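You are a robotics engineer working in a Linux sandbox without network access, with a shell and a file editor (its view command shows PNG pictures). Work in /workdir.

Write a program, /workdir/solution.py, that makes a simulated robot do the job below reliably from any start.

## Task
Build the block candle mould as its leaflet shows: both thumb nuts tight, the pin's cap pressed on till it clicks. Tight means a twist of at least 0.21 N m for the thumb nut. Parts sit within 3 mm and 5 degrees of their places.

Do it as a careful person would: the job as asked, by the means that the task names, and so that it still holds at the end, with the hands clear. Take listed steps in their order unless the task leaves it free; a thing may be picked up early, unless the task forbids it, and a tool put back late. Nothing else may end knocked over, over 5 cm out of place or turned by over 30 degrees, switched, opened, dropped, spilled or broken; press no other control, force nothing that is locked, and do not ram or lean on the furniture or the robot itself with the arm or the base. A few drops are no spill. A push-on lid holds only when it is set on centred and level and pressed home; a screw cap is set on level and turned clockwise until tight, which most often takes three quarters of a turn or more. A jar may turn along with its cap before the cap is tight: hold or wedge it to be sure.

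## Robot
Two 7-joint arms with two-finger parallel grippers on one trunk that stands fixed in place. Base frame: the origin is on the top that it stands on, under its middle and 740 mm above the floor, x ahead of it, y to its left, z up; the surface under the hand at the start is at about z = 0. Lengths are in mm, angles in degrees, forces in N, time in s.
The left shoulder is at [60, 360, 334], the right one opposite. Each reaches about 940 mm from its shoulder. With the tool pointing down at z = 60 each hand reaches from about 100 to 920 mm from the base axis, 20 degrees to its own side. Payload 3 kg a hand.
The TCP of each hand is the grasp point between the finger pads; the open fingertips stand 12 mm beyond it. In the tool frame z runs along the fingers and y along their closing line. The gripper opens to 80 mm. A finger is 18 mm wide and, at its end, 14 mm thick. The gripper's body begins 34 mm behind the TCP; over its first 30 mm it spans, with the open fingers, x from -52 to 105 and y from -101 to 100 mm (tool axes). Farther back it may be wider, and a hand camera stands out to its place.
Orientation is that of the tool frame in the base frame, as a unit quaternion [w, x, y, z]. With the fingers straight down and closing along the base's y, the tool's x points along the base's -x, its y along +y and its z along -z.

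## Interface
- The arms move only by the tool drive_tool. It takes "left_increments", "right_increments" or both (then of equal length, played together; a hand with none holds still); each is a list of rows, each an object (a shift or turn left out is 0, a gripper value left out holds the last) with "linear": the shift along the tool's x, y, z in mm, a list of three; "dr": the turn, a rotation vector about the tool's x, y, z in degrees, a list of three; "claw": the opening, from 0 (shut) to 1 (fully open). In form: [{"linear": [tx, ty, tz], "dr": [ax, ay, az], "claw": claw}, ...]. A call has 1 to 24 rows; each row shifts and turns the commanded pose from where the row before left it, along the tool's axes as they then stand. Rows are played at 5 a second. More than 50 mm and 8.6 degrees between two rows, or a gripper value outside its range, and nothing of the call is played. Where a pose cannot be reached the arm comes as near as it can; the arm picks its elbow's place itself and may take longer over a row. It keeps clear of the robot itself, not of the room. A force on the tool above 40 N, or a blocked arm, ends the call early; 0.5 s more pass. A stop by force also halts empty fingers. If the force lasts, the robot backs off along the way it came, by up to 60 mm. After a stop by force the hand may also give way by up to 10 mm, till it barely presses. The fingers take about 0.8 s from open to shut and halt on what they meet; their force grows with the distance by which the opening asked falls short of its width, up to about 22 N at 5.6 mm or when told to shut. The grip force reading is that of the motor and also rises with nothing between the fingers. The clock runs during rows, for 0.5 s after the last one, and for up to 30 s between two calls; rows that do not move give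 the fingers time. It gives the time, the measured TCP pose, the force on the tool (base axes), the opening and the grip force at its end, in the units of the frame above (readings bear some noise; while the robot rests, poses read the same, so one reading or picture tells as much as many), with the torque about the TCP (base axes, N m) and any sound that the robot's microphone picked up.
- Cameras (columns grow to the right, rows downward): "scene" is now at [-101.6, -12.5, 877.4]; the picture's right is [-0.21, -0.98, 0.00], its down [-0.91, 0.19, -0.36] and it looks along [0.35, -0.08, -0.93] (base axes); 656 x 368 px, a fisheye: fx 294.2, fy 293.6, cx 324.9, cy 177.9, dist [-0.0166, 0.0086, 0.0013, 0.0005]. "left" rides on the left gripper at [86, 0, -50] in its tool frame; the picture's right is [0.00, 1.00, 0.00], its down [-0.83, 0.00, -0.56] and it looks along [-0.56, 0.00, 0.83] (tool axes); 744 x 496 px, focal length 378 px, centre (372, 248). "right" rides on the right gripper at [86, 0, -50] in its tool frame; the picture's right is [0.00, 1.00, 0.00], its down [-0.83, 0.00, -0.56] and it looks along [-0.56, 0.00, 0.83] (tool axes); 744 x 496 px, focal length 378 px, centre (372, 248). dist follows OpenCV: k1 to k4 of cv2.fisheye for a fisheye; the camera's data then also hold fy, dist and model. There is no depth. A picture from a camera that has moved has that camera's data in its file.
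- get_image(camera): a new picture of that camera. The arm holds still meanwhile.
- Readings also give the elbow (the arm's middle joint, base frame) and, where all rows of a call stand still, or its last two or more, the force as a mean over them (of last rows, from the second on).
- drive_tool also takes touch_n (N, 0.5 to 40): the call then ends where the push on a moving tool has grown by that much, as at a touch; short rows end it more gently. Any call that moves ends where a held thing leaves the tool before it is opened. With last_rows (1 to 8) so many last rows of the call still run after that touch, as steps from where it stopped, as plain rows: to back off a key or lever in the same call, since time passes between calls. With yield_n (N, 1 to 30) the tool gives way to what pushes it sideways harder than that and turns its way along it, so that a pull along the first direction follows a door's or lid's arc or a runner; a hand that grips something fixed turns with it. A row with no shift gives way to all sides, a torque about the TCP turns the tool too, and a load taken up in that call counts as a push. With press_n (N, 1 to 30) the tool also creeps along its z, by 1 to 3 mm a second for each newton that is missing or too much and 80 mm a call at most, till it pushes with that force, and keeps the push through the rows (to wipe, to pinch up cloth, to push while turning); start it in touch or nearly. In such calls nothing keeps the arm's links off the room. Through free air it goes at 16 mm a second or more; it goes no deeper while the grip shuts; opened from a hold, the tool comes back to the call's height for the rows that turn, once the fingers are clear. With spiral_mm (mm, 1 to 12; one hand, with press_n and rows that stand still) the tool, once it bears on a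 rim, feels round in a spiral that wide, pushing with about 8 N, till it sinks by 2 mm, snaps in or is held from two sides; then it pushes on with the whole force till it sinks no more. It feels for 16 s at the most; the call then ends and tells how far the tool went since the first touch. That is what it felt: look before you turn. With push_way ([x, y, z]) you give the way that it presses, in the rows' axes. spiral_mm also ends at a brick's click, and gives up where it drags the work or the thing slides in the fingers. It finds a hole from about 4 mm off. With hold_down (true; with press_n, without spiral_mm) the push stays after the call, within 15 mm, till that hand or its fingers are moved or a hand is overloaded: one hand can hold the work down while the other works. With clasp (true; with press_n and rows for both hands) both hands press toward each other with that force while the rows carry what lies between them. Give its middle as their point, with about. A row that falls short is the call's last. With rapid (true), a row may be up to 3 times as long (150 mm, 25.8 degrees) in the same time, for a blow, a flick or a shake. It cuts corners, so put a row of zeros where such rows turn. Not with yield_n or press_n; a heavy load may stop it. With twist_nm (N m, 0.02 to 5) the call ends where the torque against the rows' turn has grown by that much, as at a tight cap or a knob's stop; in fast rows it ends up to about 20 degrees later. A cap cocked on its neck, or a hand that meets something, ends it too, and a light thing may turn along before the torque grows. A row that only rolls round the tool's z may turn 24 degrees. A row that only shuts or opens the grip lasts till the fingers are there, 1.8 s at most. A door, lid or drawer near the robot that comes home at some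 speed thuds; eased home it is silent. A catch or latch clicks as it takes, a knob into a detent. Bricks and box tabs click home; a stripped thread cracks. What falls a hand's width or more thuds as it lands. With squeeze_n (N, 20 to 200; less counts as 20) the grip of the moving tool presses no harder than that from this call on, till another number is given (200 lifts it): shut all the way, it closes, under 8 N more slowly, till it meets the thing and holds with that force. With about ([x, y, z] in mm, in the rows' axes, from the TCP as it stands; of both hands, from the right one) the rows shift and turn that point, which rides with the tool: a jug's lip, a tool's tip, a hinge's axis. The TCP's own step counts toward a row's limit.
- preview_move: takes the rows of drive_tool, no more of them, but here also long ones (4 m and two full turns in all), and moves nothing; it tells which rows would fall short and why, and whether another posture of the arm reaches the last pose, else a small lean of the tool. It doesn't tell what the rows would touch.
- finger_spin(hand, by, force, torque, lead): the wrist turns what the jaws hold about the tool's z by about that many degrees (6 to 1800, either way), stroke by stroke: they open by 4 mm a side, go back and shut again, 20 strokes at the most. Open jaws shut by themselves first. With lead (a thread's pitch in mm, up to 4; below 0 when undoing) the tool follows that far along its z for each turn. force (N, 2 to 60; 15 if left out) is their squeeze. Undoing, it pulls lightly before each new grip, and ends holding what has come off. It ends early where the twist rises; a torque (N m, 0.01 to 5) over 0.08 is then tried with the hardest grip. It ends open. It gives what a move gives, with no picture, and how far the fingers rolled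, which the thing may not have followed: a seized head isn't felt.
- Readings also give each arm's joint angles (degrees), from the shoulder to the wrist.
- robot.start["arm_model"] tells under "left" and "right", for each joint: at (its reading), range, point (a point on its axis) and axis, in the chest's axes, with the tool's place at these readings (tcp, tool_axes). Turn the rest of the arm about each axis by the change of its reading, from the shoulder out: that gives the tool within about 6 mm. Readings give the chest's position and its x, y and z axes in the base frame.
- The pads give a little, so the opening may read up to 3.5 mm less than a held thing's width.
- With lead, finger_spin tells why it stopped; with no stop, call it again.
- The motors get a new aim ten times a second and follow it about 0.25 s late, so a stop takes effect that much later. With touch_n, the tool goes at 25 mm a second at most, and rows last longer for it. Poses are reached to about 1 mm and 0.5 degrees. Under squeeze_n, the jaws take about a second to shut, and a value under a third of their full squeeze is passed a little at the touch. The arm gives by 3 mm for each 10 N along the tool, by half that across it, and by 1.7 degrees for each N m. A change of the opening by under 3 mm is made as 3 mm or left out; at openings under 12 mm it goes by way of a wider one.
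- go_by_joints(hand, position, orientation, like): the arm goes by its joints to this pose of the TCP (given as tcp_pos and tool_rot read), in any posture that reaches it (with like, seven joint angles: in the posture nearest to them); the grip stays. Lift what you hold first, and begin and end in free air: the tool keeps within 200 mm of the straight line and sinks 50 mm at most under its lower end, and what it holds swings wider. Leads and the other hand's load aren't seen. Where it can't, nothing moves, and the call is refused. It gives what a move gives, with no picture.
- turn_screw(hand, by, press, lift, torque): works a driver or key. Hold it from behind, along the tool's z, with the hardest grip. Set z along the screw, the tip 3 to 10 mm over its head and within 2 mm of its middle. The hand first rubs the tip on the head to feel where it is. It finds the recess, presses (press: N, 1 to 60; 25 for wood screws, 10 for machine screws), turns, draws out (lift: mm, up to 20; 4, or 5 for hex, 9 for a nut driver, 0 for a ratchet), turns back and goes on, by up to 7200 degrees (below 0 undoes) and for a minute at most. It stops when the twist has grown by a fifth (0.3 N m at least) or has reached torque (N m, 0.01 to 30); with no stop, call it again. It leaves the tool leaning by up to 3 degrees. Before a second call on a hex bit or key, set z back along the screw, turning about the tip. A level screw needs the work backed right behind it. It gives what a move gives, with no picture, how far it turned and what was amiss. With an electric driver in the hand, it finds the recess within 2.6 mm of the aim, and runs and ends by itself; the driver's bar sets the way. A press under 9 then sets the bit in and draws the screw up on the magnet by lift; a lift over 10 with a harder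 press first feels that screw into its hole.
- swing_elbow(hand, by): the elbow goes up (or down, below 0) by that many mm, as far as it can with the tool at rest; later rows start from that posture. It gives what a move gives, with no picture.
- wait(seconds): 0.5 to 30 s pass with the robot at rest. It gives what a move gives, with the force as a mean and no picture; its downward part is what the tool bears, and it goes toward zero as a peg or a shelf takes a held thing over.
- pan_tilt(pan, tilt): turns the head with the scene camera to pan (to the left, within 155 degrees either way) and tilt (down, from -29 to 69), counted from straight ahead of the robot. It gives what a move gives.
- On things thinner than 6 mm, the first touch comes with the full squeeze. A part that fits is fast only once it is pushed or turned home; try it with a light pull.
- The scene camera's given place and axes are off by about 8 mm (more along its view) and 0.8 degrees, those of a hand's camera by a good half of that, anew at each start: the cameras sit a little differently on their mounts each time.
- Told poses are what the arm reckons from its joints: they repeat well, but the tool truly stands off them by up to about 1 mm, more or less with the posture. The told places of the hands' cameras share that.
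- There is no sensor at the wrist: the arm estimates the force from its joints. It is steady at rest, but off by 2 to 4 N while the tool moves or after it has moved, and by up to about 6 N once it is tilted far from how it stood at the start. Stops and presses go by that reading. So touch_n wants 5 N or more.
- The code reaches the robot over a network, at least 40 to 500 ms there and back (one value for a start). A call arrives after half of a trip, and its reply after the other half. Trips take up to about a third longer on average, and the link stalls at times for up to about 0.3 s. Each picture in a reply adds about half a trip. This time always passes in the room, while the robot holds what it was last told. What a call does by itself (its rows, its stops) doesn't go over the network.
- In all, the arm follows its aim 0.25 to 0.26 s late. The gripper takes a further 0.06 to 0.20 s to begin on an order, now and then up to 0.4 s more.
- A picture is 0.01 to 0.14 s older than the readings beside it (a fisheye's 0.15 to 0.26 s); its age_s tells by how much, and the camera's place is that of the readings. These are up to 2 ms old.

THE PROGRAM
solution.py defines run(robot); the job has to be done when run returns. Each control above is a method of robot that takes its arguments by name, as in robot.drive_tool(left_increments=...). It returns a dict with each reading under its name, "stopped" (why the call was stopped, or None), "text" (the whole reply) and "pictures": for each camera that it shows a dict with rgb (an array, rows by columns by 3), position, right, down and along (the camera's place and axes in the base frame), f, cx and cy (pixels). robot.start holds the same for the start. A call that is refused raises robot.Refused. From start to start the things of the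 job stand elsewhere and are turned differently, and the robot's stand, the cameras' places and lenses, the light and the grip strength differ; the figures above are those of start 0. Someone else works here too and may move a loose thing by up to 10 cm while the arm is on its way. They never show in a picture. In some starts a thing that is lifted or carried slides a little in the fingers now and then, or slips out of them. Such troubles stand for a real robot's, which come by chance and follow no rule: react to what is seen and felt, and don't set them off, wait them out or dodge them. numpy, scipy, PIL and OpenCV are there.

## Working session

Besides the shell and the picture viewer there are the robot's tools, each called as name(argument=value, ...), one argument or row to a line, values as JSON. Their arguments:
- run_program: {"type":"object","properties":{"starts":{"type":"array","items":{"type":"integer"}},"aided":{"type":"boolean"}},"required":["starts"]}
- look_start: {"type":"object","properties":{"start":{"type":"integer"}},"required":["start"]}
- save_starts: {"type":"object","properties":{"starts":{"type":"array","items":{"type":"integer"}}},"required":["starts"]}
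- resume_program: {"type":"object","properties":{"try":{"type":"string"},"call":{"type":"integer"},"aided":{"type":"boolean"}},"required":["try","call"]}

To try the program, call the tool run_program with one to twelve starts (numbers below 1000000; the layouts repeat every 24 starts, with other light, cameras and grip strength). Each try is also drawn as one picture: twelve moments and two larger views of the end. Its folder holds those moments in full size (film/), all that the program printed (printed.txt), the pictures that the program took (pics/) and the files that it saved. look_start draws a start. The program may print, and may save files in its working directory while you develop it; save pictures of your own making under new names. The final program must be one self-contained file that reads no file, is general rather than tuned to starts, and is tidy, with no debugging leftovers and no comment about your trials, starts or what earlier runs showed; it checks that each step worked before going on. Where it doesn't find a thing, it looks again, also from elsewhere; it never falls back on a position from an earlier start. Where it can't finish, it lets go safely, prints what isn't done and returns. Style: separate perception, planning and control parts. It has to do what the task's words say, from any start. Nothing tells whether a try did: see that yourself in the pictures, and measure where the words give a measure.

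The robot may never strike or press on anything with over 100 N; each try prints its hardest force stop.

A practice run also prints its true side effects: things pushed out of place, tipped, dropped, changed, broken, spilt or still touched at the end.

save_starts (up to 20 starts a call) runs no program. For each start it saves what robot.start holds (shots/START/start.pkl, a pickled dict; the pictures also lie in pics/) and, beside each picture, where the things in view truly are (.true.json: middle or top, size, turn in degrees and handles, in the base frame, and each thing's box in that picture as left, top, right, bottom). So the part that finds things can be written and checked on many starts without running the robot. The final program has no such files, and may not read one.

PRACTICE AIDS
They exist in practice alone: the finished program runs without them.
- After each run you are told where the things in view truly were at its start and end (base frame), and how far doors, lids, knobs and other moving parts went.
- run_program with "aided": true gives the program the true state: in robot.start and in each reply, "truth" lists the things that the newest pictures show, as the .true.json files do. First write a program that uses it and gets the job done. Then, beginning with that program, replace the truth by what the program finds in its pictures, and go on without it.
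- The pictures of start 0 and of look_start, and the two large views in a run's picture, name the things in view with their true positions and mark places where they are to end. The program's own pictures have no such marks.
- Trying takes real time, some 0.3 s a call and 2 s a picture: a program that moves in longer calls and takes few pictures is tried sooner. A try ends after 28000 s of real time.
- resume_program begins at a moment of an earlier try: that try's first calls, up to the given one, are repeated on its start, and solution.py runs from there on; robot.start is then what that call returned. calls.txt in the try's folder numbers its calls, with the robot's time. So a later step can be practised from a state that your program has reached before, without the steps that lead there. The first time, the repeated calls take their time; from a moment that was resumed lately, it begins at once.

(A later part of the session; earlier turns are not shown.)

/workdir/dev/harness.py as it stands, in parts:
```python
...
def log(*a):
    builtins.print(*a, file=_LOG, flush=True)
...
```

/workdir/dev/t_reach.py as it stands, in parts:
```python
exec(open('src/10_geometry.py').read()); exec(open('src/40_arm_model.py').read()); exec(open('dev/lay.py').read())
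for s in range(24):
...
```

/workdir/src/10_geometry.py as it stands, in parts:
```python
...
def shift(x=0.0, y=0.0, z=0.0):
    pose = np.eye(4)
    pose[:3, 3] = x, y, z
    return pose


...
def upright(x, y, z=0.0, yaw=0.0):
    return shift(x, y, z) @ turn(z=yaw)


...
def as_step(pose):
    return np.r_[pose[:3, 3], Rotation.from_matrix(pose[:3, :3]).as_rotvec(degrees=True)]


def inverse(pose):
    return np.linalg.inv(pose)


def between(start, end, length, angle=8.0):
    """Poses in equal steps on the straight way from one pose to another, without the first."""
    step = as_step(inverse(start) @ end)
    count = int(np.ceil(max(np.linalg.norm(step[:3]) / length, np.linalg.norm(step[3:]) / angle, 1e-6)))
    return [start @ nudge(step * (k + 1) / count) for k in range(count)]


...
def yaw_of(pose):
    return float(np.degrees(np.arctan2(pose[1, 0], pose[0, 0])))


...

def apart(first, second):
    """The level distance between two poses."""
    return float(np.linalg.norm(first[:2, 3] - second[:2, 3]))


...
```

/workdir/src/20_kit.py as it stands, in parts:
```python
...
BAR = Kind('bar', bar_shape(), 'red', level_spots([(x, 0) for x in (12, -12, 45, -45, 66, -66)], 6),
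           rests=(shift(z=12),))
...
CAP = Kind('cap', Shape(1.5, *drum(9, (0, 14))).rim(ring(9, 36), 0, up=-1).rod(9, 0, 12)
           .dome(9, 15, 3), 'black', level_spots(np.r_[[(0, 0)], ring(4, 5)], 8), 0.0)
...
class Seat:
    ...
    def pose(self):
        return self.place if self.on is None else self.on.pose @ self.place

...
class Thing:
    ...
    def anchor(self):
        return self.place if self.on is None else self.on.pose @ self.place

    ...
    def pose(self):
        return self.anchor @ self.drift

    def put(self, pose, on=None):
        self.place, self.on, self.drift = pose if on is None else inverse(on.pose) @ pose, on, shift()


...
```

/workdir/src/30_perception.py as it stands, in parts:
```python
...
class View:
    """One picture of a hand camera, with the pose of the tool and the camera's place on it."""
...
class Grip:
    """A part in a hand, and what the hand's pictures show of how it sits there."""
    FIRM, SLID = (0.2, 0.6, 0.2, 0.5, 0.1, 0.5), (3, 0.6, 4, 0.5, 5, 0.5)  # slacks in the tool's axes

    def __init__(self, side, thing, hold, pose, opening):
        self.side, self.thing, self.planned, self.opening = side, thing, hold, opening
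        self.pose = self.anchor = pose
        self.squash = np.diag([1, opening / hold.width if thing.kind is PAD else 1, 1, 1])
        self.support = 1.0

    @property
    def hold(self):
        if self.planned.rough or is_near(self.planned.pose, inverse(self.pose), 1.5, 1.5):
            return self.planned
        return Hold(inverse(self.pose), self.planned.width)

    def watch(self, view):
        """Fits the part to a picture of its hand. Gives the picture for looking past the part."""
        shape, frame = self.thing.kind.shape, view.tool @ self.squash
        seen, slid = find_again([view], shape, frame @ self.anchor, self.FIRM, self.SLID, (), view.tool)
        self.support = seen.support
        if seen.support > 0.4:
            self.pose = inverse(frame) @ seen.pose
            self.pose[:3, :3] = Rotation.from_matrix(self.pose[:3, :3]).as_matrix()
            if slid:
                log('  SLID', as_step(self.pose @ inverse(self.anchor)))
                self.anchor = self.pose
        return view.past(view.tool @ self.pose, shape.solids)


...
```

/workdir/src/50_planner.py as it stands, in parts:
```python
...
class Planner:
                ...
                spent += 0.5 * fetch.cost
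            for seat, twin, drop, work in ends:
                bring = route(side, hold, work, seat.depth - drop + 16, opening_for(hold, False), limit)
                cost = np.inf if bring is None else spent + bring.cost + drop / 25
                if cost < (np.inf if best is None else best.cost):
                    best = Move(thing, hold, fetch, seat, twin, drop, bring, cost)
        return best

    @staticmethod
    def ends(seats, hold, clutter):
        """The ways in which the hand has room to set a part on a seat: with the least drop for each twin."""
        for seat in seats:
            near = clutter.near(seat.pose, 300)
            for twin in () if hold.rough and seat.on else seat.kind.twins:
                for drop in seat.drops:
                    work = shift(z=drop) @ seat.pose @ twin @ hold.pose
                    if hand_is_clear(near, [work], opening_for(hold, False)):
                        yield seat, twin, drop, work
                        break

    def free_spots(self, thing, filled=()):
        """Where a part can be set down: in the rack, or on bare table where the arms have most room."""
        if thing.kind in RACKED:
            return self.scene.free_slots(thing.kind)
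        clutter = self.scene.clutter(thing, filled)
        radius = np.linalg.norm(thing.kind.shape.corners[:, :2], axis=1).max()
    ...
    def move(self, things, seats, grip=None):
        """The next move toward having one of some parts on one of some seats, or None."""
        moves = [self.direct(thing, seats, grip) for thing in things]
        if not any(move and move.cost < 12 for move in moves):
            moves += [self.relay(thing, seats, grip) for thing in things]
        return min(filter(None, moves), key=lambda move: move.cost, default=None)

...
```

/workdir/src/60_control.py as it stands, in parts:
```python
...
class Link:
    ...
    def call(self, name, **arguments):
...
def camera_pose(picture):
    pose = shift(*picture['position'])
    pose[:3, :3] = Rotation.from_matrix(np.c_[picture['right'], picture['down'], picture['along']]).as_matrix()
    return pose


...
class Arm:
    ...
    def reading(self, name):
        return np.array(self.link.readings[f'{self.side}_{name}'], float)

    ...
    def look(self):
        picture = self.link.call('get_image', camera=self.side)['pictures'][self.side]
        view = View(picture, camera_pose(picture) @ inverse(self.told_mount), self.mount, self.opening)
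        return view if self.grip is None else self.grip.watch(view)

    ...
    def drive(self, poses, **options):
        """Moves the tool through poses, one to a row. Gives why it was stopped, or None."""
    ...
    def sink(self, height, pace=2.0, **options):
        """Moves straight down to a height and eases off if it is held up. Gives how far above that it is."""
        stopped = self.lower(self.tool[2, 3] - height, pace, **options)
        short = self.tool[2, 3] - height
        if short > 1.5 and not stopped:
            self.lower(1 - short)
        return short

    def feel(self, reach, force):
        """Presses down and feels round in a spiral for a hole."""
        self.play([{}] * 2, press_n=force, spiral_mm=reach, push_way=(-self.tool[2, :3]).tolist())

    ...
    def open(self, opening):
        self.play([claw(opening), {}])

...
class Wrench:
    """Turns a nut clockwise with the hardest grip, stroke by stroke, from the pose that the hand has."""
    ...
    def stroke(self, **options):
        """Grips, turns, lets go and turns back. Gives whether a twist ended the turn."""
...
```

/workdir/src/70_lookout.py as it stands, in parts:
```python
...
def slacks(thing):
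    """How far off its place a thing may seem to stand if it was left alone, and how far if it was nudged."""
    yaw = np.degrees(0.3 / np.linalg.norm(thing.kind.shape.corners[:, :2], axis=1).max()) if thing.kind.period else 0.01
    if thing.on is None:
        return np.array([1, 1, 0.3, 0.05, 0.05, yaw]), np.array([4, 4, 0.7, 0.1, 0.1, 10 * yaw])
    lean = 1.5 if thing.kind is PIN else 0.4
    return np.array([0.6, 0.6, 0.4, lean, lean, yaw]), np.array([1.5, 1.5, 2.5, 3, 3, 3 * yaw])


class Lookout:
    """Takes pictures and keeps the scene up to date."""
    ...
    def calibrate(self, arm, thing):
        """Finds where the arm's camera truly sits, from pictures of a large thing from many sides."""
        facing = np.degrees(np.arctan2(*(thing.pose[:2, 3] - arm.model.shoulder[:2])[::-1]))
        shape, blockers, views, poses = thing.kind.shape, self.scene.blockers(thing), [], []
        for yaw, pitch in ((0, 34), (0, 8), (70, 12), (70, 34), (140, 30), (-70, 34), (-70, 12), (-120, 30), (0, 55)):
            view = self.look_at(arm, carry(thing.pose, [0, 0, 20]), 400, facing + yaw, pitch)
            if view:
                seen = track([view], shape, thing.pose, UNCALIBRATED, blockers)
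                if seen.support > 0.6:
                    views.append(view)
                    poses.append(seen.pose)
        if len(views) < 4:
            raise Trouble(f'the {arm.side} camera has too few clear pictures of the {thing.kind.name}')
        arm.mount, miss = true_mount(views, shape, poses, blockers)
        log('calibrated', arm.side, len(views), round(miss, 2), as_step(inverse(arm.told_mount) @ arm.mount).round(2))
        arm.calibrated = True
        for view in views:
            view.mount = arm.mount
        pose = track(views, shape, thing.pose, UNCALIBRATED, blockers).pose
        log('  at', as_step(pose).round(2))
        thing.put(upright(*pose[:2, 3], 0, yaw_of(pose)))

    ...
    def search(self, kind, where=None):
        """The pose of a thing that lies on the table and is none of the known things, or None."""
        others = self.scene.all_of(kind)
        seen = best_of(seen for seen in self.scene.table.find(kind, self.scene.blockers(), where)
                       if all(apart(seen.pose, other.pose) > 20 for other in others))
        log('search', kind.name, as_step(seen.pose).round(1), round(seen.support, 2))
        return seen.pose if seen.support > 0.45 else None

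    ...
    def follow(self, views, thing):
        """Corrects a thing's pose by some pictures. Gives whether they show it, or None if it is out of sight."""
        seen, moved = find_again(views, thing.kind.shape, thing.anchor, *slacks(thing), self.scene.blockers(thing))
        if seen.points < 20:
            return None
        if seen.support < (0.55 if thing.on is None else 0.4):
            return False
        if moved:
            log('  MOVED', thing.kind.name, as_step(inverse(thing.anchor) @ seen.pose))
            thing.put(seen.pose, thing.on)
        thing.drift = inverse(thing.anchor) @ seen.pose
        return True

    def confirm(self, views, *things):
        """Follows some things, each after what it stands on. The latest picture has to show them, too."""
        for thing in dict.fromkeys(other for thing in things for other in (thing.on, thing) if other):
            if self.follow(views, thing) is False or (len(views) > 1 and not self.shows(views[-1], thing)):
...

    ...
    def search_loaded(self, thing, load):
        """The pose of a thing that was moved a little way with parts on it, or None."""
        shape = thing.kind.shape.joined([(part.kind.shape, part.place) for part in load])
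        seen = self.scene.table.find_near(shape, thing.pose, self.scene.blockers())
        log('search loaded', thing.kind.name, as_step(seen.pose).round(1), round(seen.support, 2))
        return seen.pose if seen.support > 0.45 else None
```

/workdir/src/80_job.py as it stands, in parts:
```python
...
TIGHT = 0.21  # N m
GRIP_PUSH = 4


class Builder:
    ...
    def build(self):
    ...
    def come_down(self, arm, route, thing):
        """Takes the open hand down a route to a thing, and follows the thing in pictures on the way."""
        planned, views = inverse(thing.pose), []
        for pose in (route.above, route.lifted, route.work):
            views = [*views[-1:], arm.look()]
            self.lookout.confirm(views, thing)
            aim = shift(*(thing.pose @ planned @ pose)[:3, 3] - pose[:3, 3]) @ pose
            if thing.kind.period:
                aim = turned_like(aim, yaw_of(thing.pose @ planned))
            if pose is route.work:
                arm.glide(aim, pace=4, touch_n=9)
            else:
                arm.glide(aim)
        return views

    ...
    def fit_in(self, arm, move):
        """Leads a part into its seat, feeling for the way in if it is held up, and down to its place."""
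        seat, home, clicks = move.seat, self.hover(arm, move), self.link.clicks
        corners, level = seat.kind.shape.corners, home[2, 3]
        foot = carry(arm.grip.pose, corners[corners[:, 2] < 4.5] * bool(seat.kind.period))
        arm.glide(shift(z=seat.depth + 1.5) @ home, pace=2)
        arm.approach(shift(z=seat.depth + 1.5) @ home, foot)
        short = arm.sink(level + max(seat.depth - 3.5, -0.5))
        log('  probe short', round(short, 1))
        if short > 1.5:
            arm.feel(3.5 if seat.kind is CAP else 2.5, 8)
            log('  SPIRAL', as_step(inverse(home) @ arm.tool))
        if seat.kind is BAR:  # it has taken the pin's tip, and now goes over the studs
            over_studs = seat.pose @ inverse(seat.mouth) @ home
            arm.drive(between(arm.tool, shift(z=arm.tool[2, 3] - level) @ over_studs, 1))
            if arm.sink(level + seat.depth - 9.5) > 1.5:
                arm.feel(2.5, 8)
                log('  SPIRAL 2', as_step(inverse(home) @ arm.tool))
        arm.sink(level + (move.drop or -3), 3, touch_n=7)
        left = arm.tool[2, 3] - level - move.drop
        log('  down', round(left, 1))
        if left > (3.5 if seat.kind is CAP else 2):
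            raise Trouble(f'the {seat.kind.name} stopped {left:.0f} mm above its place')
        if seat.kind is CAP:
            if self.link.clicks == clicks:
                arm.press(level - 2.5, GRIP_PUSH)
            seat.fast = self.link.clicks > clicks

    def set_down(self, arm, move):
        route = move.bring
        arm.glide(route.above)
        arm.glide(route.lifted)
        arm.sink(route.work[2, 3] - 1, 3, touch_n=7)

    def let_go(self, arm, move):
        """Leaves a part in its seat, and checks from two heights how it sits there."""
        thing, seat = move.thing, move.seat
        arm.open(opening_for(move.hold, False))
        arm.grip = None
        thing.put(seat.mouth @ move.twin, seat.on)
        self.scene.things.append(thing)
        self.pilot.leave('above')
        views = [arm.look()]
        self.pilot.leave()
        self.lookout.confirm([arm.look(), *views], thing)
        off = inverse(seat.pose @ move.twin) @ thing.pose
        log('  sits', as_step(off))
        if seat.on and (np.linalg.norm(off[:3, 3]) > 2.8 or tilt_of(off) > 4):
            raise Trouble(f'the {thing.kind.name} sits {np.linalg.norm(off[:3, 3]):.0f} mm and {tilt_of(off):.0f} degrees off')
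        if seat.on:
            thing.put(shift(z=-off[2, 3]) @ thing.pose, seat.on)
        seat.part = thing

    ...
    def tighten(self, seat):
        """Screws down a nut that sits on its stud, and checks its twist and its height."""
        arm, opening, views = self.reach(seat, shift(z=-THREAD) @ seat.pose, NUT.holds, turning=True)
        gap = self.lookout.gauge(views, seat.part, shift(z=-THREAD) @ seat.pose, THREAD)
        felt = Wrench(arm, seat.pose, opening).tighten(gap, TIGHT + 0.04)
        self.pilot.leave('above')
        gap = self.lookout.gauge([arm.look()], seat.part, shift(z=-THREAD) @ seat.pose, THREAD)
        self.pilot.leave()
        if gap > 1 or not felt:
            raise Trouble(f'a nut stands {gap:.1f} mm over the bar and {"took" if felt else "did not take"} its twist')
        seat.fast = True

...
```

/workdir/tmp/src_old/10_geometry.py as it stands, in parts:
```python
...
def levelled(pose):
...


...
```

```bash
cd /workdir; python3 - <<'E'
import re
def sub(f,a,b):
    s=open(f).read(); assert s.count(a)==1,(f,a,s.count(a)); open(f,'w').write(s.replace(a,b))
sub('src/60_control.py',"""        picture = self.link.call('get_image', camera=self.side)['pictures'][self.side]
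        view = View(picture, camera_pose(picture) @ inverse(self.told_mount), self.mount, self.opening)
""","""        \"\"\"A new picture. The tool's turn is taken from the camera's axes, which are told more finely.\"\"\"
        picture = self.link.call('get_image', camera=self.side)['pictures'][self.side]
        tool = camera_pose(picture) @ inverse(self.told_mount)
        tool[:3, 3] = self.reading('tcp_pos')
        view = View(picture, tool, self.mount, self.opening)
""")
sub('src/10_geometry.py',"""def apart(first""","""def levelled(pose, z):
    return upright(*pose[:2, 3], z, yaw_of(pose))


def apart(first""")
sub('src/70_lookout.py',"np.array([1, 1, 0.3, 0.05, 0.05, yaw]), np.array([4, 4, 0.7, 0.1, 0.1, 10 * yaw])","np.array([1, 1, 0.8, 0.05, 0.05, yaw]), np.array([4, 4, 1.2, 0.1, 0.1, 10 * yaw])")
sub('src/70_lookout.py',"thing.put(upright(*pose[:2, 3], 0, yaw_of(pose)))","thing.put(levelled(pose, 0))")
sub('src/70_lookout.py',"""        log('search', kind.name, as_step(seen.pose).round(1), round(seen.support, 2))
        return seen.pose if""","""        log('search', kind.name, as_step(seen.pose).round(1), round(seen.support, 2))
        return levelled(seen.pose, kind.rests[0][2, 3]) if""")
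sub('src/70_lookout.py',"""        log('search loaded', thing.kind.name, as_step(seen.pose).round(1), round(seen.support, 2))
        return seen.pose if""","""        log('search loaded', thing.kind.name, as_step(seen.pose).round(1), round(seen.support, 2))
        return levelled(seen.pose, 0) if""")
sub('src/70_lookout.py',"""            thing.put(seen.pose, thing.on)
        thing.drift""","""            sunk = shift(z=thing.anchor[2, 3] - seen.pose[2, 3]) @ seen.pose
            thing.put(sunk if thing.on else levelled(sunk, sunk[2, 3]), thing.on)
        thing.drift""")
sub('src/30_perception.py',"(3, 0.6, 4, 0.5, 5, 0.5)","(2, 0.6, 4, 0.5, 4, 0.5)")
f='src/80_job.py'
sub(f,"GRIP_PUSH = 4\n","GRIP_PUSH = 23.0  # the hardest push on the cap through the grip; the fingers slip on it beyond that\n")
sub(f,"""            views = [*views[-1:], arm.look()]
            self.lookout.confirm(views, thing)""","""            views.append(arm.look())
            self.lookout.confirm(views, thing)""")
sub(f,"""            views = [*views[-1:], arm.look()]
            self.lookout.confirm(views, seat.on""","""            views = [*views[-2:], arm.look()]
            self.lookout.confirm(views, seat.on""")
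s=open(f).read()
a=s.index("        short = arm.sink(level + max(seat.depth - 3.5, -0.5))"); b=s.index("        log('  down'")
s=s[:a]+"""        self.probe(arm, level + max(seat.depth - 4.5, -0.5), 3.5 if seat.kind is CAP else 2.5, home)
        if seat.kind is BAR:  # it has taken the pin's tip, and now goes over the studs
            over_studs = seat.pose @ inverse(seat.mouth) @ home
            arm.drive(between(arm.tool, shift(z=arm.tool[2, 3] - level) @ over_studs, 1))
            self.probe(arm, level + seat.depth - 10.5, 2.5, home)
        arm.sink(level + (move.drop or -3), 3, touch_n=7)
        left = arm.tool[2, 3] - level - move.drop
"""+s[b:]
s=s.replace('''    def set_down(self''','''    @staticmethod
    def probe(arm, height, reach, home):
        """Takes a part through the mouth of its seat, and feels round for it if the part is held up."""
        short = arm.sink(height)
        log('  probe short', round(short, 1))
        if short > 1.8:
            arm.feel(reach, 8)
            log('  SPIRAL', as_step(inverse(home) @ arm.tool))

    def set_down(self''')
s=s.replace("""np.linalg.norm(off[:3, 3]) > 2.8 or""","""np.linalg.norm(off[:3, 3]) > (3.8 if seat.kind is CAP else 2.8) or""")
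s=s.replace("""        if seat.on:
            thing.put(shift(z=-off[2, 3]) @ thing.pose, seat.on)
""","")
s=s.replace("if gap > 1 or not felt","if gap > 2 or not felt")
open(f,'w').write(s)
E
cat > dev/m_short.py <<'E'
def _short(self, gap, twist):
    self.stroke(); return True
Wrench.tighten = _short
_gauge = Lookout.gauge
def _g(self, *a):
    _gauge(self, *a); return 0
Lookout.gauge = _g
def dev_main(b, st):
    b.build()
E
python3 dev/mk.py dev/m_short.py; python3 -c "import solution"; cat dev/t_plan.py; cat dev/lay.py
```

```text
exec(open('/workdir/dev/world.py').read())
def show(m): return f'{m.bring.side[0]}{-pitch_of(m.hold) or ""}'+(f'd{m.drop}' if m.drop else '')+f'({m.cost:.0f})'
for s in map(int,sys.argv[1:]):
    S,P=world(s); base=S.all_of(BASE)[0]; row=f'{s:2d}'; t=time.time(); steps=leaflet_steps(base)
    for kind in (NUT,CAP):
        seats=[x for x in steps if x.kind is kind]; filled=steps[:steps.index(seats[0])]
        for th in S.all_of(kind):
            if not P.direct(th,seats,None,filled):
                m=P.relay(th,seats,None,filled); row+=f' early {kind.name}:'+(show(m) if m else 'NONE')
                if m: th.put(m.seat.pose@m.twin)
    for seat in steps:
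        ths=[x for x in S.all_of(seat.kind) if x.on is not base]; row+=f' {seat.kind.name[:2]}:'
        for k in range(3):
            m=P.move(ths[:1] if seat.kind is POST else ths,[seat])
            if not m: row+='NONE'; th=ths[0]; break
            row+=show(m); th=m.thing
            if m.seat is seat: break
            th.put(m.seat.pose@m.twin,m.seat.on); row+='>'
        th.place,th.on=seat.place,base
        if seat.kind is NUT:
            r=P.turning(th,shift(z=-THREAD)@seat.pose); row+='+'+(f'{r[1].side[0]}{-pitch_of(r[0])}({r[1].cost:.0f})' if r else 'NONE')
    print(row,round(time.time()-t),flush=True)
import pickle,json,glob,numpy as np
def rundir(s): return [d for d in glob.glob(f'/workdir/runs/0*_start{s}') if d.split('/')[-1][:3] in('009','010','011')][0]
def layout(s):
    out={}; T=[]
    for f in glob.glob(f'/workdir/shots/{s}/pics/*.true.json'): T+=json.load(open(f))['things']
    for f in glob.glob(rundir(s)+'/*.pkl'): T+=pickle.load(open(f,'rb'))[0]['truth']
    for t in T:
        if 'yaw' in t:
            L=out.setdefault(t['name'],[]); e=(*t['centre'],t['yaw'])
            if all(np.hypot(e[0]-o[0],e[1]-o[1])>3 for o in L): L.append(e)
    return out
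```

run_program(
  starts=[24,25,27,29],
  aided=true,
)

```text
start 24: the program ran to its end; ended at 1954 s after 826 calls; force stops 0; side effects: none; picture: runs/033_start24/film.png
truly, at the start (base frame, mm): mould base middle [145.0, -137.0, 69.0], turned -6.0 degrees; mould pad middle [361.0, -83.0, 7.0], turned 97.0 degrees; corner post middle [461.0, 119.0, 55.0], turned -88.0 degrees; corner post middle [462.0, 69.0, 55.0], turned -88.0 degrees; corner post middle [411.0, 117.0, 55.0], turned -88.0 degrees; corner post middle [412.0, 67.0, 55.0], turned -88.0 degrees; fluted mould wall middle [362.0, 90.0, 48.0], turned -88.0 degrees; fluted mould wall middle [324.0, 89.0, 48.0], turned -88.0 degrees; smooth mould wall middle [286.0, 87.0, 48.0], turned -88.0 degrees; smooth mould wall middle [248.0, 86.0, 48.0], turned -88.0 degrees; top frame middle [395.0, -331.0, 17.0], turned -77.0 degrees; centring bar middle [310.0, -351.0, 16.0], turned -77.0 degrees; thumb nut middle [325.0, -185.0, 7.0], turned 170.0 degrees; mould leaflet middle [634.0, -180.0, 133.0], turned -88.0 degrees; light switch rocker middle [785.0, -300.0, 453.0], turned to 7.0 degrees (shut -7.0, open 7.0); frame rest middle [370.0, -337.0, 6.0], turned -77.0 degrees
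truly, at the end (base frame, mm): mould base middle [145.0, -137.0, 69.0], turned -6.0 degrees; mould pad middle [145.0, -137.0, 24.0], turned -96.0 degrees; wick pin middle [145.0, -138.0, 85.0], turned 62.0 degrees; corner post middle [184.0, -105.0, 57.0], turned -96.0 degrees; corner post middle [112.0, -97.0, 57.0], turned 174.0 degrees; corner post middle [177.0, -176.0, 57.0], turned 174.0 degrees; corner post middle [105.0, -169.0, 57.0], turned -96.0 degrees; fluted mould wall middle [109.0, -133.0, 64.0], turned -96.0 degrees; fluted mould wall middle [181.0, -140.0, 64.0], turned -96.0 degrees; smooth mould wall middle [149.0, -101.0, 64.0], turned -6.0 degrees; smooth mould wall middle [141.0, -172.0, 64.0], turned -6.0 degrees; top frame middle [144.0, -137.0, 112.0], turned 174.0 degrees; centring bar middle [145.0, -137.0, 121.0], turned -6.0 degrees; thumb nut middle [67.0, -129.0, 138.0], turned -9.0 degrees; thumb nut middle [223.0, -144.0, 138.0], turned -127.0 degrees; pin cap middle [145.0, -138.0, 144.0], turned -89.0 degrees
truly, parts that move: light switch rocker turns from -7 (shut) to 7 (open) degrees: 7 at the start, 7 to 7 on the way, 7 at the end
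Trouble: the nut is not seen where it should be.
The nut is now 65 mm from where it was.
Trouble: the left arm would fall short on its way down.
Trouble: the left arm would fall short on its way down.
Trouble: the left arm would fall short on its way down.
Trouble: the left arm would fall short on its way down.
Trouble: the left arm would fall short on its way down.
Trouble: the left arm would fall short on its way down.
Trouble: the left arm would fall short on its way down.
Trouble: the left arm would fall short on its way down.
Trouble: the left arm would fall short on its way down.
Trouble: the left arm would fall short on its way down.
Trouble: the left arm would fall short on its way down.
Trouble: the left arm would fall short on its way down.
Trouble: the left arm would fall short on its way down.
FINISHED

start 25: the program ran to its end; ended at 1468 s after 743 calls; force stops 0; side effects: none; picture: runs/033_start25/film.png
truly, at the start (base frame, mm): mould base middle [382.0, -413.0, 69.0], turned -43.0 degrees; mould pad middle [57.0, -568.0, 7.0], turned -150.0 degrees; wick pin middle [378.0, -266.0, 64.0], turned 88.0 degrees; corner post middle [407.0, -165.0, 55.0], turned -92.0 degrees; corner post middle [405.0, -215.0, 55.0], turned -92.0 degrees; corner post middle [357.0, -163.0, 55.0], turned -92.0 degrees; corner post middle [355.0, -213.0, 55.0], turned -92.0 degrees; fluted mould wall middle [306.0, -186.0, 48.0], turned -92.0 degrees; fluted mould wall middle [268.0, -184.0, 48.0], turned -92.0 degrees; smooth mould wall middle [230.0, -183.0, 48.0], turned -92.0 degrees; smooth mould wall middle [192.0, -181.0, 48.0], turned -92.0 degrees; top frame middle [410.0, -628.0, 17.0], turned -88.0 degrees; centring bar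 middle [322.0, -631.0, 16.0], turned -88.0 degrees; frame rest middle [384.0, -629.0, 6.0], turned -88.0 degrees; mould leaflet middle [630.0, -443.0, 133.0], turned -87.0 degrees; puzzle leaflet middle [604.0, 190.0, 133.0], turned -90.0 degrees
truly, at the end (base frame, mm): mould base middle [382.0, -414.0, 69.0], turned -43.0 degrees; mould pad middle [382.0, -413.0, 24.0], turned -44.0 degrees; wick pin middle [382.0, -414.0, 85.0], turned -43.0 degrees; corner post middle [433.0, -413.0, 57.0], turned 137.0 degrees; corner post middle [381.0, -363.0, 57.0], turned -133.0 degrees; corner post middle [383.0, -465.0, 57.0], turned -134.0 degrees; corner post middle [332.0, -415.0, 57.0], turned 137.0 degrees; fluted mould wall middle [356.0, -389.0, 64.0], turned -133.0 degrees; fluted mould wall middle [408.0, -439.0, 64.0], turned -133.0 degrees; smooth mould wall middle [357.0, -439.0, 64.0], turned 136.0 degrees; smooth mould wall middle [406.0, -388.0, 64.0], turned 137.0 degrees; top frame middle [382.0, -413.0, 112.0], turned -43.0 degrees; centring bar middle [382.0, -414.0, 121.0], turned -43.0 degrees; thumb nut middle [439.0, -467.0, 138.0], turned -104.0 degrees; thumb nut middle [325.0, -360.0, 138.0], turned -11.0 degrees; pin cap middle [382.0, -414.0, 144.0], turned -16.0 degrees
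truly, parts that move: light switch rocker turns from -7 (shut) to 7 (open) degrees: 7 at the start, 7 to 7 on the way, 7 at the end
Trouble: there is no free way for the right arm.
FINISHED

start 27: the program ran to its end; ended at 1273 s after 724 calls; force stops 0; side effects: none; picture: runs/033_start27/film.png
truly, at the start (base frame, mm): mould base middle [359.0, -105.0, 69.0], turned 82.0 degrees; mould pad middle [137.0, -207.0, 7.0], turned 54.0 degrees; corner post middle [346.0, 166.0, 55.0], turned -96.0 degrees; corner post middle [340.0, 116.0, 55.0], turned -96.0 degrees; corner post middle [296.0, 171.0, 55.0], turned -96.0 degrees; corner post middle [291.0, 122.0, 55.0], turned -96.0 degrees; fluted mould wall middle [244.0, 152.0, 48.0], turned -96.0 degrees; fluted mould wall middle [206.0, 156.0, 48.0], turned -96.0 degrees; smooth mould wall middle [168.0, 160.0, 48.0], turned -96.0 degrees; smooth mould wall middle [130.0, 164.0, 48.0], turned -96.0 degrees; top frame middle [415.0, -348.0, 17.0], turned -95.0 degrees; centring bar middle [327.0, -340.0, 16.0], turned -95.0 degrees; thumb nut middle [263.0, -265.0, 7.0], turned -134.0 degrees; thumb nut middle [221.0, -58.0, 7.0], turned 48.0 degrees; light switch rocker middle [785.0, -250.0, 453.0], turned to 7.0 degrees (shut -7.0, open 7.0); white interlocking candle middle [405.0, 248.0, 17.0], turned -85.0 degrees
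truly, at the end (base frame, mm): mould base middle [359.0, -105.0, 69.0], turned 82.0 degrees; mould pad middle [358.0, -105.0, 24.0], turned -8.0 degrees; wick pin middle [358.0, -104.0, 85.0], turned 127.0 degrees; corner post middle [328.0, -64.0, 57.0], turned -8.0 degrees; corner post middle [318.0, -135.0, 57.0], turned 172.0 degrees; corner post middle [399.0, -74.0, 57.0], turned -8.0 degrees; corner post middle [389.0, -145.0, 57.0], turned 172.0 degrees; fluted mould wall middle [363.0, -69.0, 64.0], turned 172.0 degrees; fluted mould wall middle [353.0, -140.0, 64.0], turned -7.0 degrees; smooth mould wall middle [393.0, -110.0, 64.0], turned -98.0 degrees; smooth mould wall middle [323.0, -100.0, 64.0], turned 82.0 degrees; top frame middle [358.0, -105.0, 112.0], turned -98.0 degrees; centring bar middle [359.0, -104.0, 121.0], turned 82.0 degrees; thumb nut middle [369.0, -27.0, 138.0], turned 136.0 degrees; thumb nut middle [348.0, -182.0, 138.0], turned 156.0 degrees
truly, parts that move: light switch rocker turns from -7 (shut) to 7 (open) degrees: 7 at the start, 7 to 7 on the way, 7 at the end
FINISHED

start 29: the program ran to its end; ended at 953 s after 451 calls; force stops 0; side effects: none; picture: runs/033_start29/film.png
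truly, at the start (base frame, mm): mould base middle [320.0, -207.0, 69.0], turned -90.0 degrees; mould pad middle [131.0, -193.0, 7.0], turned -129.0 degrees; wick pin middle [341.0, -38.0, 64.0], turned 87.0 degrees; corner post middle [372.0, 62.0, 55.0], turned -93.0 degrees; corner post middle [369.0, 12.0, 55.0], turned -93.0 degrees; corner post middle [322.0, 65.0, 55.0], turned -93.0 degrees; corner post middle [319.0, 15.0, 55.0], turned -93.0 degrees; fluted mould wall middle [271.0, 43.0, 48.0], turned -93.0 degrees; fluted mould wall middle [233.0, 45.0, 48.0], turned -93.0 degrees; smooth mould wall middle [195.0, 47.0, 48.0], turned -93.0 degrees; smooth mould wall middle [157.0, 49.0, 48.0], turned -93.0 degrees; top frame middle [396.0, -432.0, 17.0], turned -100.0 degrees; centring bar middle [309.0, -417.0, 16.0], turned -100.0 degrees; thumb nut middle [466.0, -193.0, 7.0], turned 5.0 degrees; frame rest middle [370.0, -428.0, 6.0], turned -100.0 degrees; mould leaflet middle [624.0, -208.0, 133.0], turned -93.0 degrees
truly, at the end (base frame, mm): mould base middle [320.0, -207.0, 69.0], turned -90.0 degrees; mould pad middle [320.0, -208.0, 24.0], turned -179.0 degrees; wick pin middle [320.0, -208.0, 85.0], turned -28.0 degrees; corner post middle [284.0, -172.0, 57.0], turned -90.0 degrees; corner post middle [356.0, -243.0, 57.0], turned 91.0 degrees; corner post middle [356.0, -171.0, 57.0], turned 0.0 degrees; corner post middle [284.0, -244.0, 57.0], turned -180.0 degrees; fluted mould wall middle [320.0, -172.0, 64.0], turned 0.0 degrees; fluted mould wall middle [321.0, -243.0, 64.0], turned -180.0 degrees; smooth mould wall middle [195.0, 47.0, 48.0], turned -93.0 degrees; smooth mould wall middle [157.0, 49.0, 48.0], turned -93.0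 degrees; top frame middle [396.0, -432.0, 17.0], turned -100.0 degrees; centring bar middle [309.0, -417.0, 16.0], turned -100.0 degrees; thumb nut middle [112.0, -491.0, 7.0], turned -106.0 degrees; thumb nut middle [466.0, -193.0, 7.0], turned 5.0 degrees; pin cap middle [198.0, -206.0, 8.0], turned -145.0 degrees
truly, parts that move: light switch rocker turns from -7 (shut) to 7 (open) degrees: 7 at the start, 7 to 7 on the way, 7 at the end
Trouble: the fluted wall sits 2 mm and 5 degrees off.
Trouble: neither arm has a way to take the fluted wall to its place.
Trouble: neither arm has a way to take the fluted wall to its place.
Trouble: neither arm has a way to take the fluted wall to its place.
Trouble: neither arm has a way to take the fluted wall to its place.
Trouble: neither arm has a way to take the fluted wall to its place.
Trouble: neither arm has a way to take the fluted wall to its place.

  File "solution.py", line 1735, in build
    self.persist(self.advance, seat)
    ~~~~~~~~~~~~^^^^^^^^^^^^^^^^^^^^
  File "solution.py", line 1747, in persist
    return action(*arguments)
  File "solution.py", line 1782, in advance
    raise Trouble(f'neither arm has a way to take the {seat.kind.name} to its place')
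<run_path>.Trouble: neither arm has a way to take the fluted wall to its place
```

```bash
cd /workdir; for s in 24 25 27 29; do echo "== $s"; grep -E "^(MOVE|  sits|  probe|  SPIRAL|  down|  SLID|  MOVED|##|ACCESS|calibrated|  gauge|cpu)" runs/033_start$s/log.txt | sed -E 's/ +/ /g' | awk '/^MOVE/{printf "\n%s %s %s lean%s c%s:", $2,$3,$4, $(NF-10), $(NF-6); next} {printf " %s;", $0}' | sed -E 's/probe short/p/g; s/## Trouble: the left arm would fall short on its way down.;/REF/g' | cut -c1-260; echo; done
```

```text
== 24
 calibrated right 6 0.15 [0.27 0.34 5.95 0.51 0.16 0.61];
nut right at lean46 c11.2:  SLID [ 0.89 0.15 -0.36 -0.03 -2.46 -0.02];  sits [-0. -0.18 -0.29 -0. 0. 0. ];
pad right at leandrop cto:  p 0.3;  down -0.6;  sits [-0.19 0.25 -0.49 0.02 0. -0.16];
pin left at leandrop cto: calibrated left 9 0.15 [-4.49 -0.62 -7.42 -0.02 0.16 -0.11];
pin left at leandrop cto:  p 0.0;  down 0.4;  sits [ 0.41 -0.29 -0.14 0.06 -0.65 -0. ];
post right at lean12 c2.0:  SLID [-0.05 0.73 -0.29 -0.25 0.51 -0.13];  p 0.0;  down 0.1;  sits [-0.05 -0.2 -0.17 -0.1 -0.06 -0.37];
post left at lean0 c2.3:  p 0.1;  down -0.1;  sits [-0.07 -0.2 -0.59 -0.15 0.01 0.33];
post left at lean0 c4.0:  p 0.8;  down 0.3;  sits [-0.05 -0.09 0.21 0.08 0.07 0.15];
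post left at lean0 c3.3:  p 0.9;  down -0.2;  sits [ 0.11 -0.29 -0.2 -0.02 0. -0.02];
fluted wall left lean0 c3.3:  SLID [-0.31 0.84 -0.34 -0.17 -0.43 0.16];  p -0.2;  down -0.1;  sits [-0.07 -0.3 0.05 0.15 -0.11 0.03];
fluted wall left lean0 c3.2:  MOVED fluted wall [-1.87 -0.91 -2.78 -0.82 0.89 0.14];  SLID [ 1.6 -0.34 -1.26 0.31 0.46 -0.14];
fluted wall left leanlean ccost:  SLID [-1.26 0.13 1.25 0.13 0.75 0.07];  p 0.1;  down -0.5;  sits [ 0.25 0.11 -0.07 0.12 0.1 0.24];
fluted wall left lean0 c3.2:  p 0.1;  down 0.5;  sits [-0.06 -0.16 0.07 0.01 -0.05 -0.11];
smooth wall left lean0 c3.5:  p -0.3;  down -0.9;  sits [ 0.41 -0.63 -0.02 -0.15 0.31 0.1 ];
smooth wall right lean50 c6.6:  p -0.0;  down 0.2;  sits [-0.52 0.38 -0. 0.12 -0.15 0.79];
frame left at lean0 c2.1:  p -0.5;  down -1.9;  sits [-0.25 -0.7 -1.05 0.21 0.12 0.18];
bar left at lean0 c2.9:  p 0.4;  p 0.1;  down -0.0;  sits [ 0.68 -0.19 0.12 -0.17 0.05 0.1 ];
nut right at lean12 c2.3: ## Trouble: the nut is not seen where it should be.; ## The nut is now 65 mm from where it was.;
nut right at lean12 c2.3:  SLID [-0.64 0.26 -0.05 0.06 -0. 0.01];  p -0.1;  down -0.6;  sits [ 0.02 -0.19 -0.05 0.05 0.07 0. ]; ACCESS left 0 0.0;  gauge 5.52;  gauge 4.93;
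nut left at lean0 c2.5: REF
nut left at lean0 c2.5: REF
nut left at lean0 c2.7: REF
nut left at lean0 c2.8: REF
nut left at lean0 c3.0: REF
nut left at lean0 c3.3: REF
nut left at lean0 c4.1: REF
nut left at lean0 c4.2: REF
nut left at lean0 c4.4: REF
nut left at lean0 c4.4: REF
nut left at lean0 c4.6: REF
nut left at lean0 c4.9:  p -0.2;  down -0.4;  sits [-0.34 0.41 -0.03 -0.1 -0.11 0. ]; ACCESS left 0 3.5; REF ACCESS left 0 3.6; REF ACCESS left 25 1.6;  gauge 5.59;  gauge 5.46;
cap left at lean0 c2.0:  MOVED cap [ 1.65 0.04 -2.07 0. -0.01 0. ];  p 3.7;  SPIRAL [-4.15 1.69 -0.85 -0.22 -0.09 -0.05];  down 0.8;  sits [ 0.33 0.82 0.24 -0.02 0.03 -0. ]; ## FINISHED; cpu 435.571918989;

== 25
 calibrated right 8 0.15 [ 0.34 -2.88 -6.76 0.43 0.08 0.03];
pad right at leandrop cto: ## Trouble: there is no free way for the right arm.;
pad right at leandrop cto:  p 0.2;  down -0.7;  sits [ 0.41 -0.29 -0.45 0.22 0.07 -0.28];
pin right at lean0 c1.4:  p 0.5;  down 0.7;  sits [ 0.13 0.4 0.03 1.03 -0. 0. ];
post right at lean0 c0.9:  p -0.2;  down -0.3;  sits [ 0.05 0.33 0.13 0.04 -0.27 -0.08];
post right at lean0 c1.4:  p -0.5;  down -0.1;  sits [ 0.41 -0.26 0.08 -0.19 -0.1 -0.02];
post left at lean12 c4.2: calibrated left 7 0.13 [-2.79 1.3 0.63 0.2 -0.07 -0.05];  p -0.1;  down 0.1;  sits [-0.15 -0.03 -0.3 0.26 -0.2 -0.81];
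post right at lean0 c1.1:  p 0.4;  down 0.0;  sits [ 0.19 0.43 -0.05 0.05 -0. -0.04];
fluted wall right lean12 c2.8:  MOVED rack [-0.3 -0.95 -0.17 -0.01 -0. -0.84];  p -0.1;  down 0.4;  sits [ 0.04 0.2 0.06 -0.05 0.19 -0.03];
fluted wall right leandrop cto:  p -0.4;  down 0.3;  sits [ 0.33 0.29 0.02 0.03 0.21 -0.17];
smooth wall right lean25 c3.0:  p -0.2;  down 0.7;  sits [ 0.14 0.28 0.05 0.04 0.29 -0.45];
smooth wall right lean25 c2.9:  SLID [-2.41 0.15 2.63 0.19 1.29 -0.04];  p -0.2;  down -0.4;  sits [ 0.53 -0.34 0.04 0.06 -0.12 -0.45];
frame right at lean0 c0.6:  p -0.5;  down -0.2;  sits [ 0.19 -0.74 -0.19 -0.09 0.11 0.06];
bar right at leandrop cto:  p -0.4;  p 0.8;  down -0.3;  sits [-0.16 0.26 -0.32 -0.13 -0.15 0.01];
nut right at lean0 c0.5:  p 0.7;  down 1.8;  sits [ 0.13 0.03 0.09 0.03 0.03 -0. ]; ACCESS right 0 0.1;  gauge 6.32;  gauge 5.8;
nut right at lean12 c3.0:  p -0.4;  down 1.2;  sits [ 0.32 -0.16 0.39 -0.04 -0. 0. ]; ACCESS left 0 0.7;  gauge 5.23;  gauge 5.38;
cap right at lean12 c1.9:  p 0.1;  down 1.3;  sits [-0.25 -0.19 0.1 -0.01 -0.01 0. ]; ## FINISHED; cpu 288.473853169;

== 27
 calibrated right 9 0.18 [ 0.05 -3.16 7.36 0.02 -0.29 -0.25];
cap right at leanlean ccost:  sits [ 1.31 -0.08 0.68 0. -0. -0. ];
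pad right at leandrop cto:  p 0.3;  down -0.1;  sits [-0.29 -0.01 -0.39 0.02 0.06 -0.21];
pin right at lean0 c0.3:  p 0.0;  down 0.3;  sits [ 0.01 -0.19 -0.04 -0.08 -0.56 0. ];
post right at lean0 c0.7:  p -0.3;  down 0.1;  sits [-0.31 0.17 0.23 -0.03 -0. -0.31];
post right at leanlean ccost:  p 0.2;  down 0.0;  sits [-0.07 -0.07 0.27 -0.1 -0.08 0.08];
post right at leanlean ccost:  p -0.3;  down -0.2;  sits [-0.14 -0.24 0.27 -0.04 -0.07 -0.22];
post right at lean0 c0.7:  SLID [-0.16 0.2 0.55 0.05 0.41 0.02];  p 0.5;  down -0.6;  sits [-0.31 0.25 -0.3 0.25 -0.04 0.3 ];
fluted wall right leanlean ccost:  p 0.3;  down 1.2;  sits [ 0.28 0.11 0. 0.06 -0.23 0.07];
fluted wall right lean0 c1.1:  p -0.4;  down -0.3;  sits [ 0.07 -0.02 0.05 0.05 0.06 -0.44];
smooth wall right lean0 c0.8:  SLID [-3.1 0.22 1.92 0.32 0.66 0.07];
smooth wall right lean1 c0.8:  p -0.5;  down -0.6;  sits [-0.25 -0.57 0.13 0.16 -0.13 0.09];
smooth wall right leandrop cto:  p -0.2;  down -0.2;  sits [-0.22 -0.05 0.04 -0.09 0.18 0.26];
frame right at lean0 c0.7:  p 0.1;  down 0.5;  sits [-0.57 0.65 0.48 -0.04 -0.5 0.16];
bar right at lean0 c2.3:  p 0.5;  p 0.1;  down 0.4;  sits [ 0.48 0.35 0.12 0. -0.15 0.05];
nut right at lean0 c1.1:  p -0.1;  down 0.7;  sits [-0.02 -0.05 0.22 0.01 -0.04 -0. ]; ACCESS right 12 0.1;  gauge 6.92;  gauge 6.67;
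nut left at leanlean ccost: calibrated left 9 0.13 [ 1.69 0.08 -7.83 -0.06 0.14 0.17];  p -0.7;  down 0.2;  sits [-0.18 0.2 -0.19 -0. 0.05 0. ]; ACCESS right 0 0.1;  gauge 6.85;  gauge 6.48;
cap right at leandrop cto:  p -0.5;  down 1.4;  sits [-0.78 0.21 0.19 -0.04 -0.02 0. ]; ## FINISHED; cpu 274.870316672;

== 29
 calibrated right 9 0.21 [-1.79 -0.63 -0.74 0.11 0.2 0.11];
pad right at leandrop cto:  SLID [ 0.51 -0.03 -0.69 0.11 0.17 -0.08];  p 0.5;  down 0.0;  sits [ 0.37 -0.14 -0.42 -0.06 0.14 0.09];
pin right at lean0 c2.2:  p 0.1;  down 0.3;  sits [-0.28 -0.04 0.01 -0.69 -0.04 0. ];
post right at leandrop cto:  p -0.3;  down 0.4;  sits [-0.23 -0.1 0.04 -0.07 -0.12 -0.27];
post right at lean0 c0.7:  p 0.2;  down 0.1;  sits [-0.3 -0.09 0.2 0.18 -0.15 -0.19];
post right at lean12 c2.0:  p -0.0;  down -0.2;  sits [ 0.23 0.2 -0.02 0.01 0.06 0.08];
post left at lean0 c2.1: calibrated left 9 0.13 [-1.16 -2.83 2.21 -0.05 -0.04 -0.15];  p -0.8;  down 0.3;  sits [ 0.27 0.17 -0.29 -0.16 -0.27 -0.76];
fluted wall right lean0 c1.7:  p 0.3;  down -0.1;  sits [-0.26 -0.26 0.06 0.03 0.14 -0.12];
fluted wall right lean12 c2.6:  SLID [-0.97 0.93 3.19 0.04 1.94 0.17];  p -0.1;  down -0.7;  MOVED fluted wall [-2.63 -0.48 -0.04 -0.09 -4.52 0.38];  sits [-2.48 0.03 -0.04 -0.09 -4.52 0.29]; ## Trouble: the fluted wall sits 2 mm and 5 degrees off.; ## Trouble
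```

```bash
cd /workdir; cat dev/ev.py; grep -n "MOVED fluted" -B14 runs/033_start29/log.txt | sed -E 's/ +/ /g' | cut -c1-170; grep -n "SLID" -B3 runs/033_start29/log.txt | sed -E 's/ +/ /g' | cut -c1-170 | tail -5
```

```text
exec(open('/workdir/dev/env.py').read())
KINDS = {k.name: k for k in (BASE, RACK, REST, LEAFLET, PAD, PIN, POST, FLUTED_WALL, SMOOTH_WALL, FRAME, BAR, NUT, CAP)}
def rd(x): return x if '/' in x else sorted(glob.glob(f'/workdir/runs/{x}*'))[0]
def events(d): return pickle.load(open(rd(d)+'/events.pkl','rb'))['ev']
def evview(d,v):
    n,k,tool,mount,op=v
    if isinstance(k,str):
        f=sorted(glob.glob(f'{rd(d)}/pics/*_{k}.png'))[(n-3)//3][:-4]; j=json.load(open(f+'.json')); j['rgb']=cv2.imread(f+'.png')[:,:,::-1]
    else: j=dict(f=k[0],cx=k[1],cy=k[2],rgb=cv2.imread(f'{rd(d)}/v{n}.png')[:,:,::-1])
    return View(j,tool,mount,op)
if __name__=='__main__' and sys.argv[0].endswith('ev.py'):
    import os; os.system('rm -f /workdir/tmp/m.png')
    # ev.py run scale half  ids(a+b)...
    d=sys.argv[1]; E=events(d); sc=float(sys.argv[2]); h=int(sys.argv[3]); ims=[]
    for a in sys.argv[4:]:
        es=[E[int(i)] for i in a.split('+')]; v=evview(d,es[0]['views'][-1]); e=es[-1]
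        c=e['pose'][:3,3] if e['pivot'] is None else e['pivot'][:3,3]
        ims.append(draw(v,[(KINDS[x['name']].shape,x['pose']) for x in es],sc,(c,h) if h else None,e['blockers'] if len(es)==1 else ()))
    grid(ims,min(len(ims),max(1,int(1600//ims[0].shape[1]))))
683-402 853s drive r 5 p [ 336. -243. 195.3] z [-0.24 -0.01] F [ 1.1 -0.4 -1.2] M [0.02 0.18 0.24] w 3.1 
684-403 855s drive r 4 p [ 336.3 -243.1 188.6] z [-0.24 -0.01] F [ 2.3 -0.4 2.2] M [0.05 0.17 0.14] w 3.1 
685- probe short -0.1
686-404 860s drive r 23 {'touch_n': 7} p [ 335.7 -243.4 119.5] z [-0.24 -0.01] F [2.4 1.2 0. ] M [-0.08 0.18 0.24] w 3.1 [ -85 80 89 158 -74 85 -109] 
687- down -0.7
688-405 862s drive r 2 p [ 335.7 -243.4 119.6] z [-0.24 -0.01] F [2.5 1. 0.3] M [-0.11 0.18 0.25] w 13.3 
689-406 866s drive r 16 p [ 335.7 -242.9 206.4] z [-0.24 -0.01] F [ 0.7 1.5 -0.4] M [-0.14 0.08 0.08] w 13.3 [ -86 81 105 156 -59 93 -109] 
690-407 868s drive r 5 p [ 334.6 -242.8 246.2] z [-0.21 -0. ] F [ 1.1 -0.4 0.6] M [-0.02 0.08 0.14] w 13.3 
691-408 image right
692-409 870s drive r 6 p [ 334.7 -243.3 329.9] z [-0.21 -0. ] F [-0.9 0.9 0.7] M [-0.16 -0.09 0.06] w 13.3 
693-410 image right
694- track 218 base [410, 408] d [ 0.37 -0.04 0.06 0.01 -0.02 -0.01] z 0.1 sup 0.88 591
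695- track 219 fluted wall [410, 408] d [-0.25 -0.15 0.01 0.09 -0.29 -0.09] z 21.1 sup 0.47 103
696- track 220 fluted wall [410, 408] d [-2.63 -0.48 -0.04 -0.09 -4.52 0.38] z 21.0 sup 0.67 144
697: MOVED fluted wall [-2.63 -0.48 -0.04 -0.09 -4.52 0.38]
--
651-393 image right
652- track 196 fluted wall [393] d [ 0. 0.89 -0. 0.02 -0. -0.18] z 246.9 sup 0.78 46
653- track 197 fluted wall [393] d [-1.22 0.89 -3.34 0. 1.94 -0.18] z 243.5 sup 1.0 48
654: SLID [-0.97 0.93 3.19 0.04 1.94 0.17]
```

```bash
cd /workdir; OMP_NUM_THREADS=1 python3 dev/ev.py 033_start29 3 85 196 197 219 220
```

```text
(no output)
```

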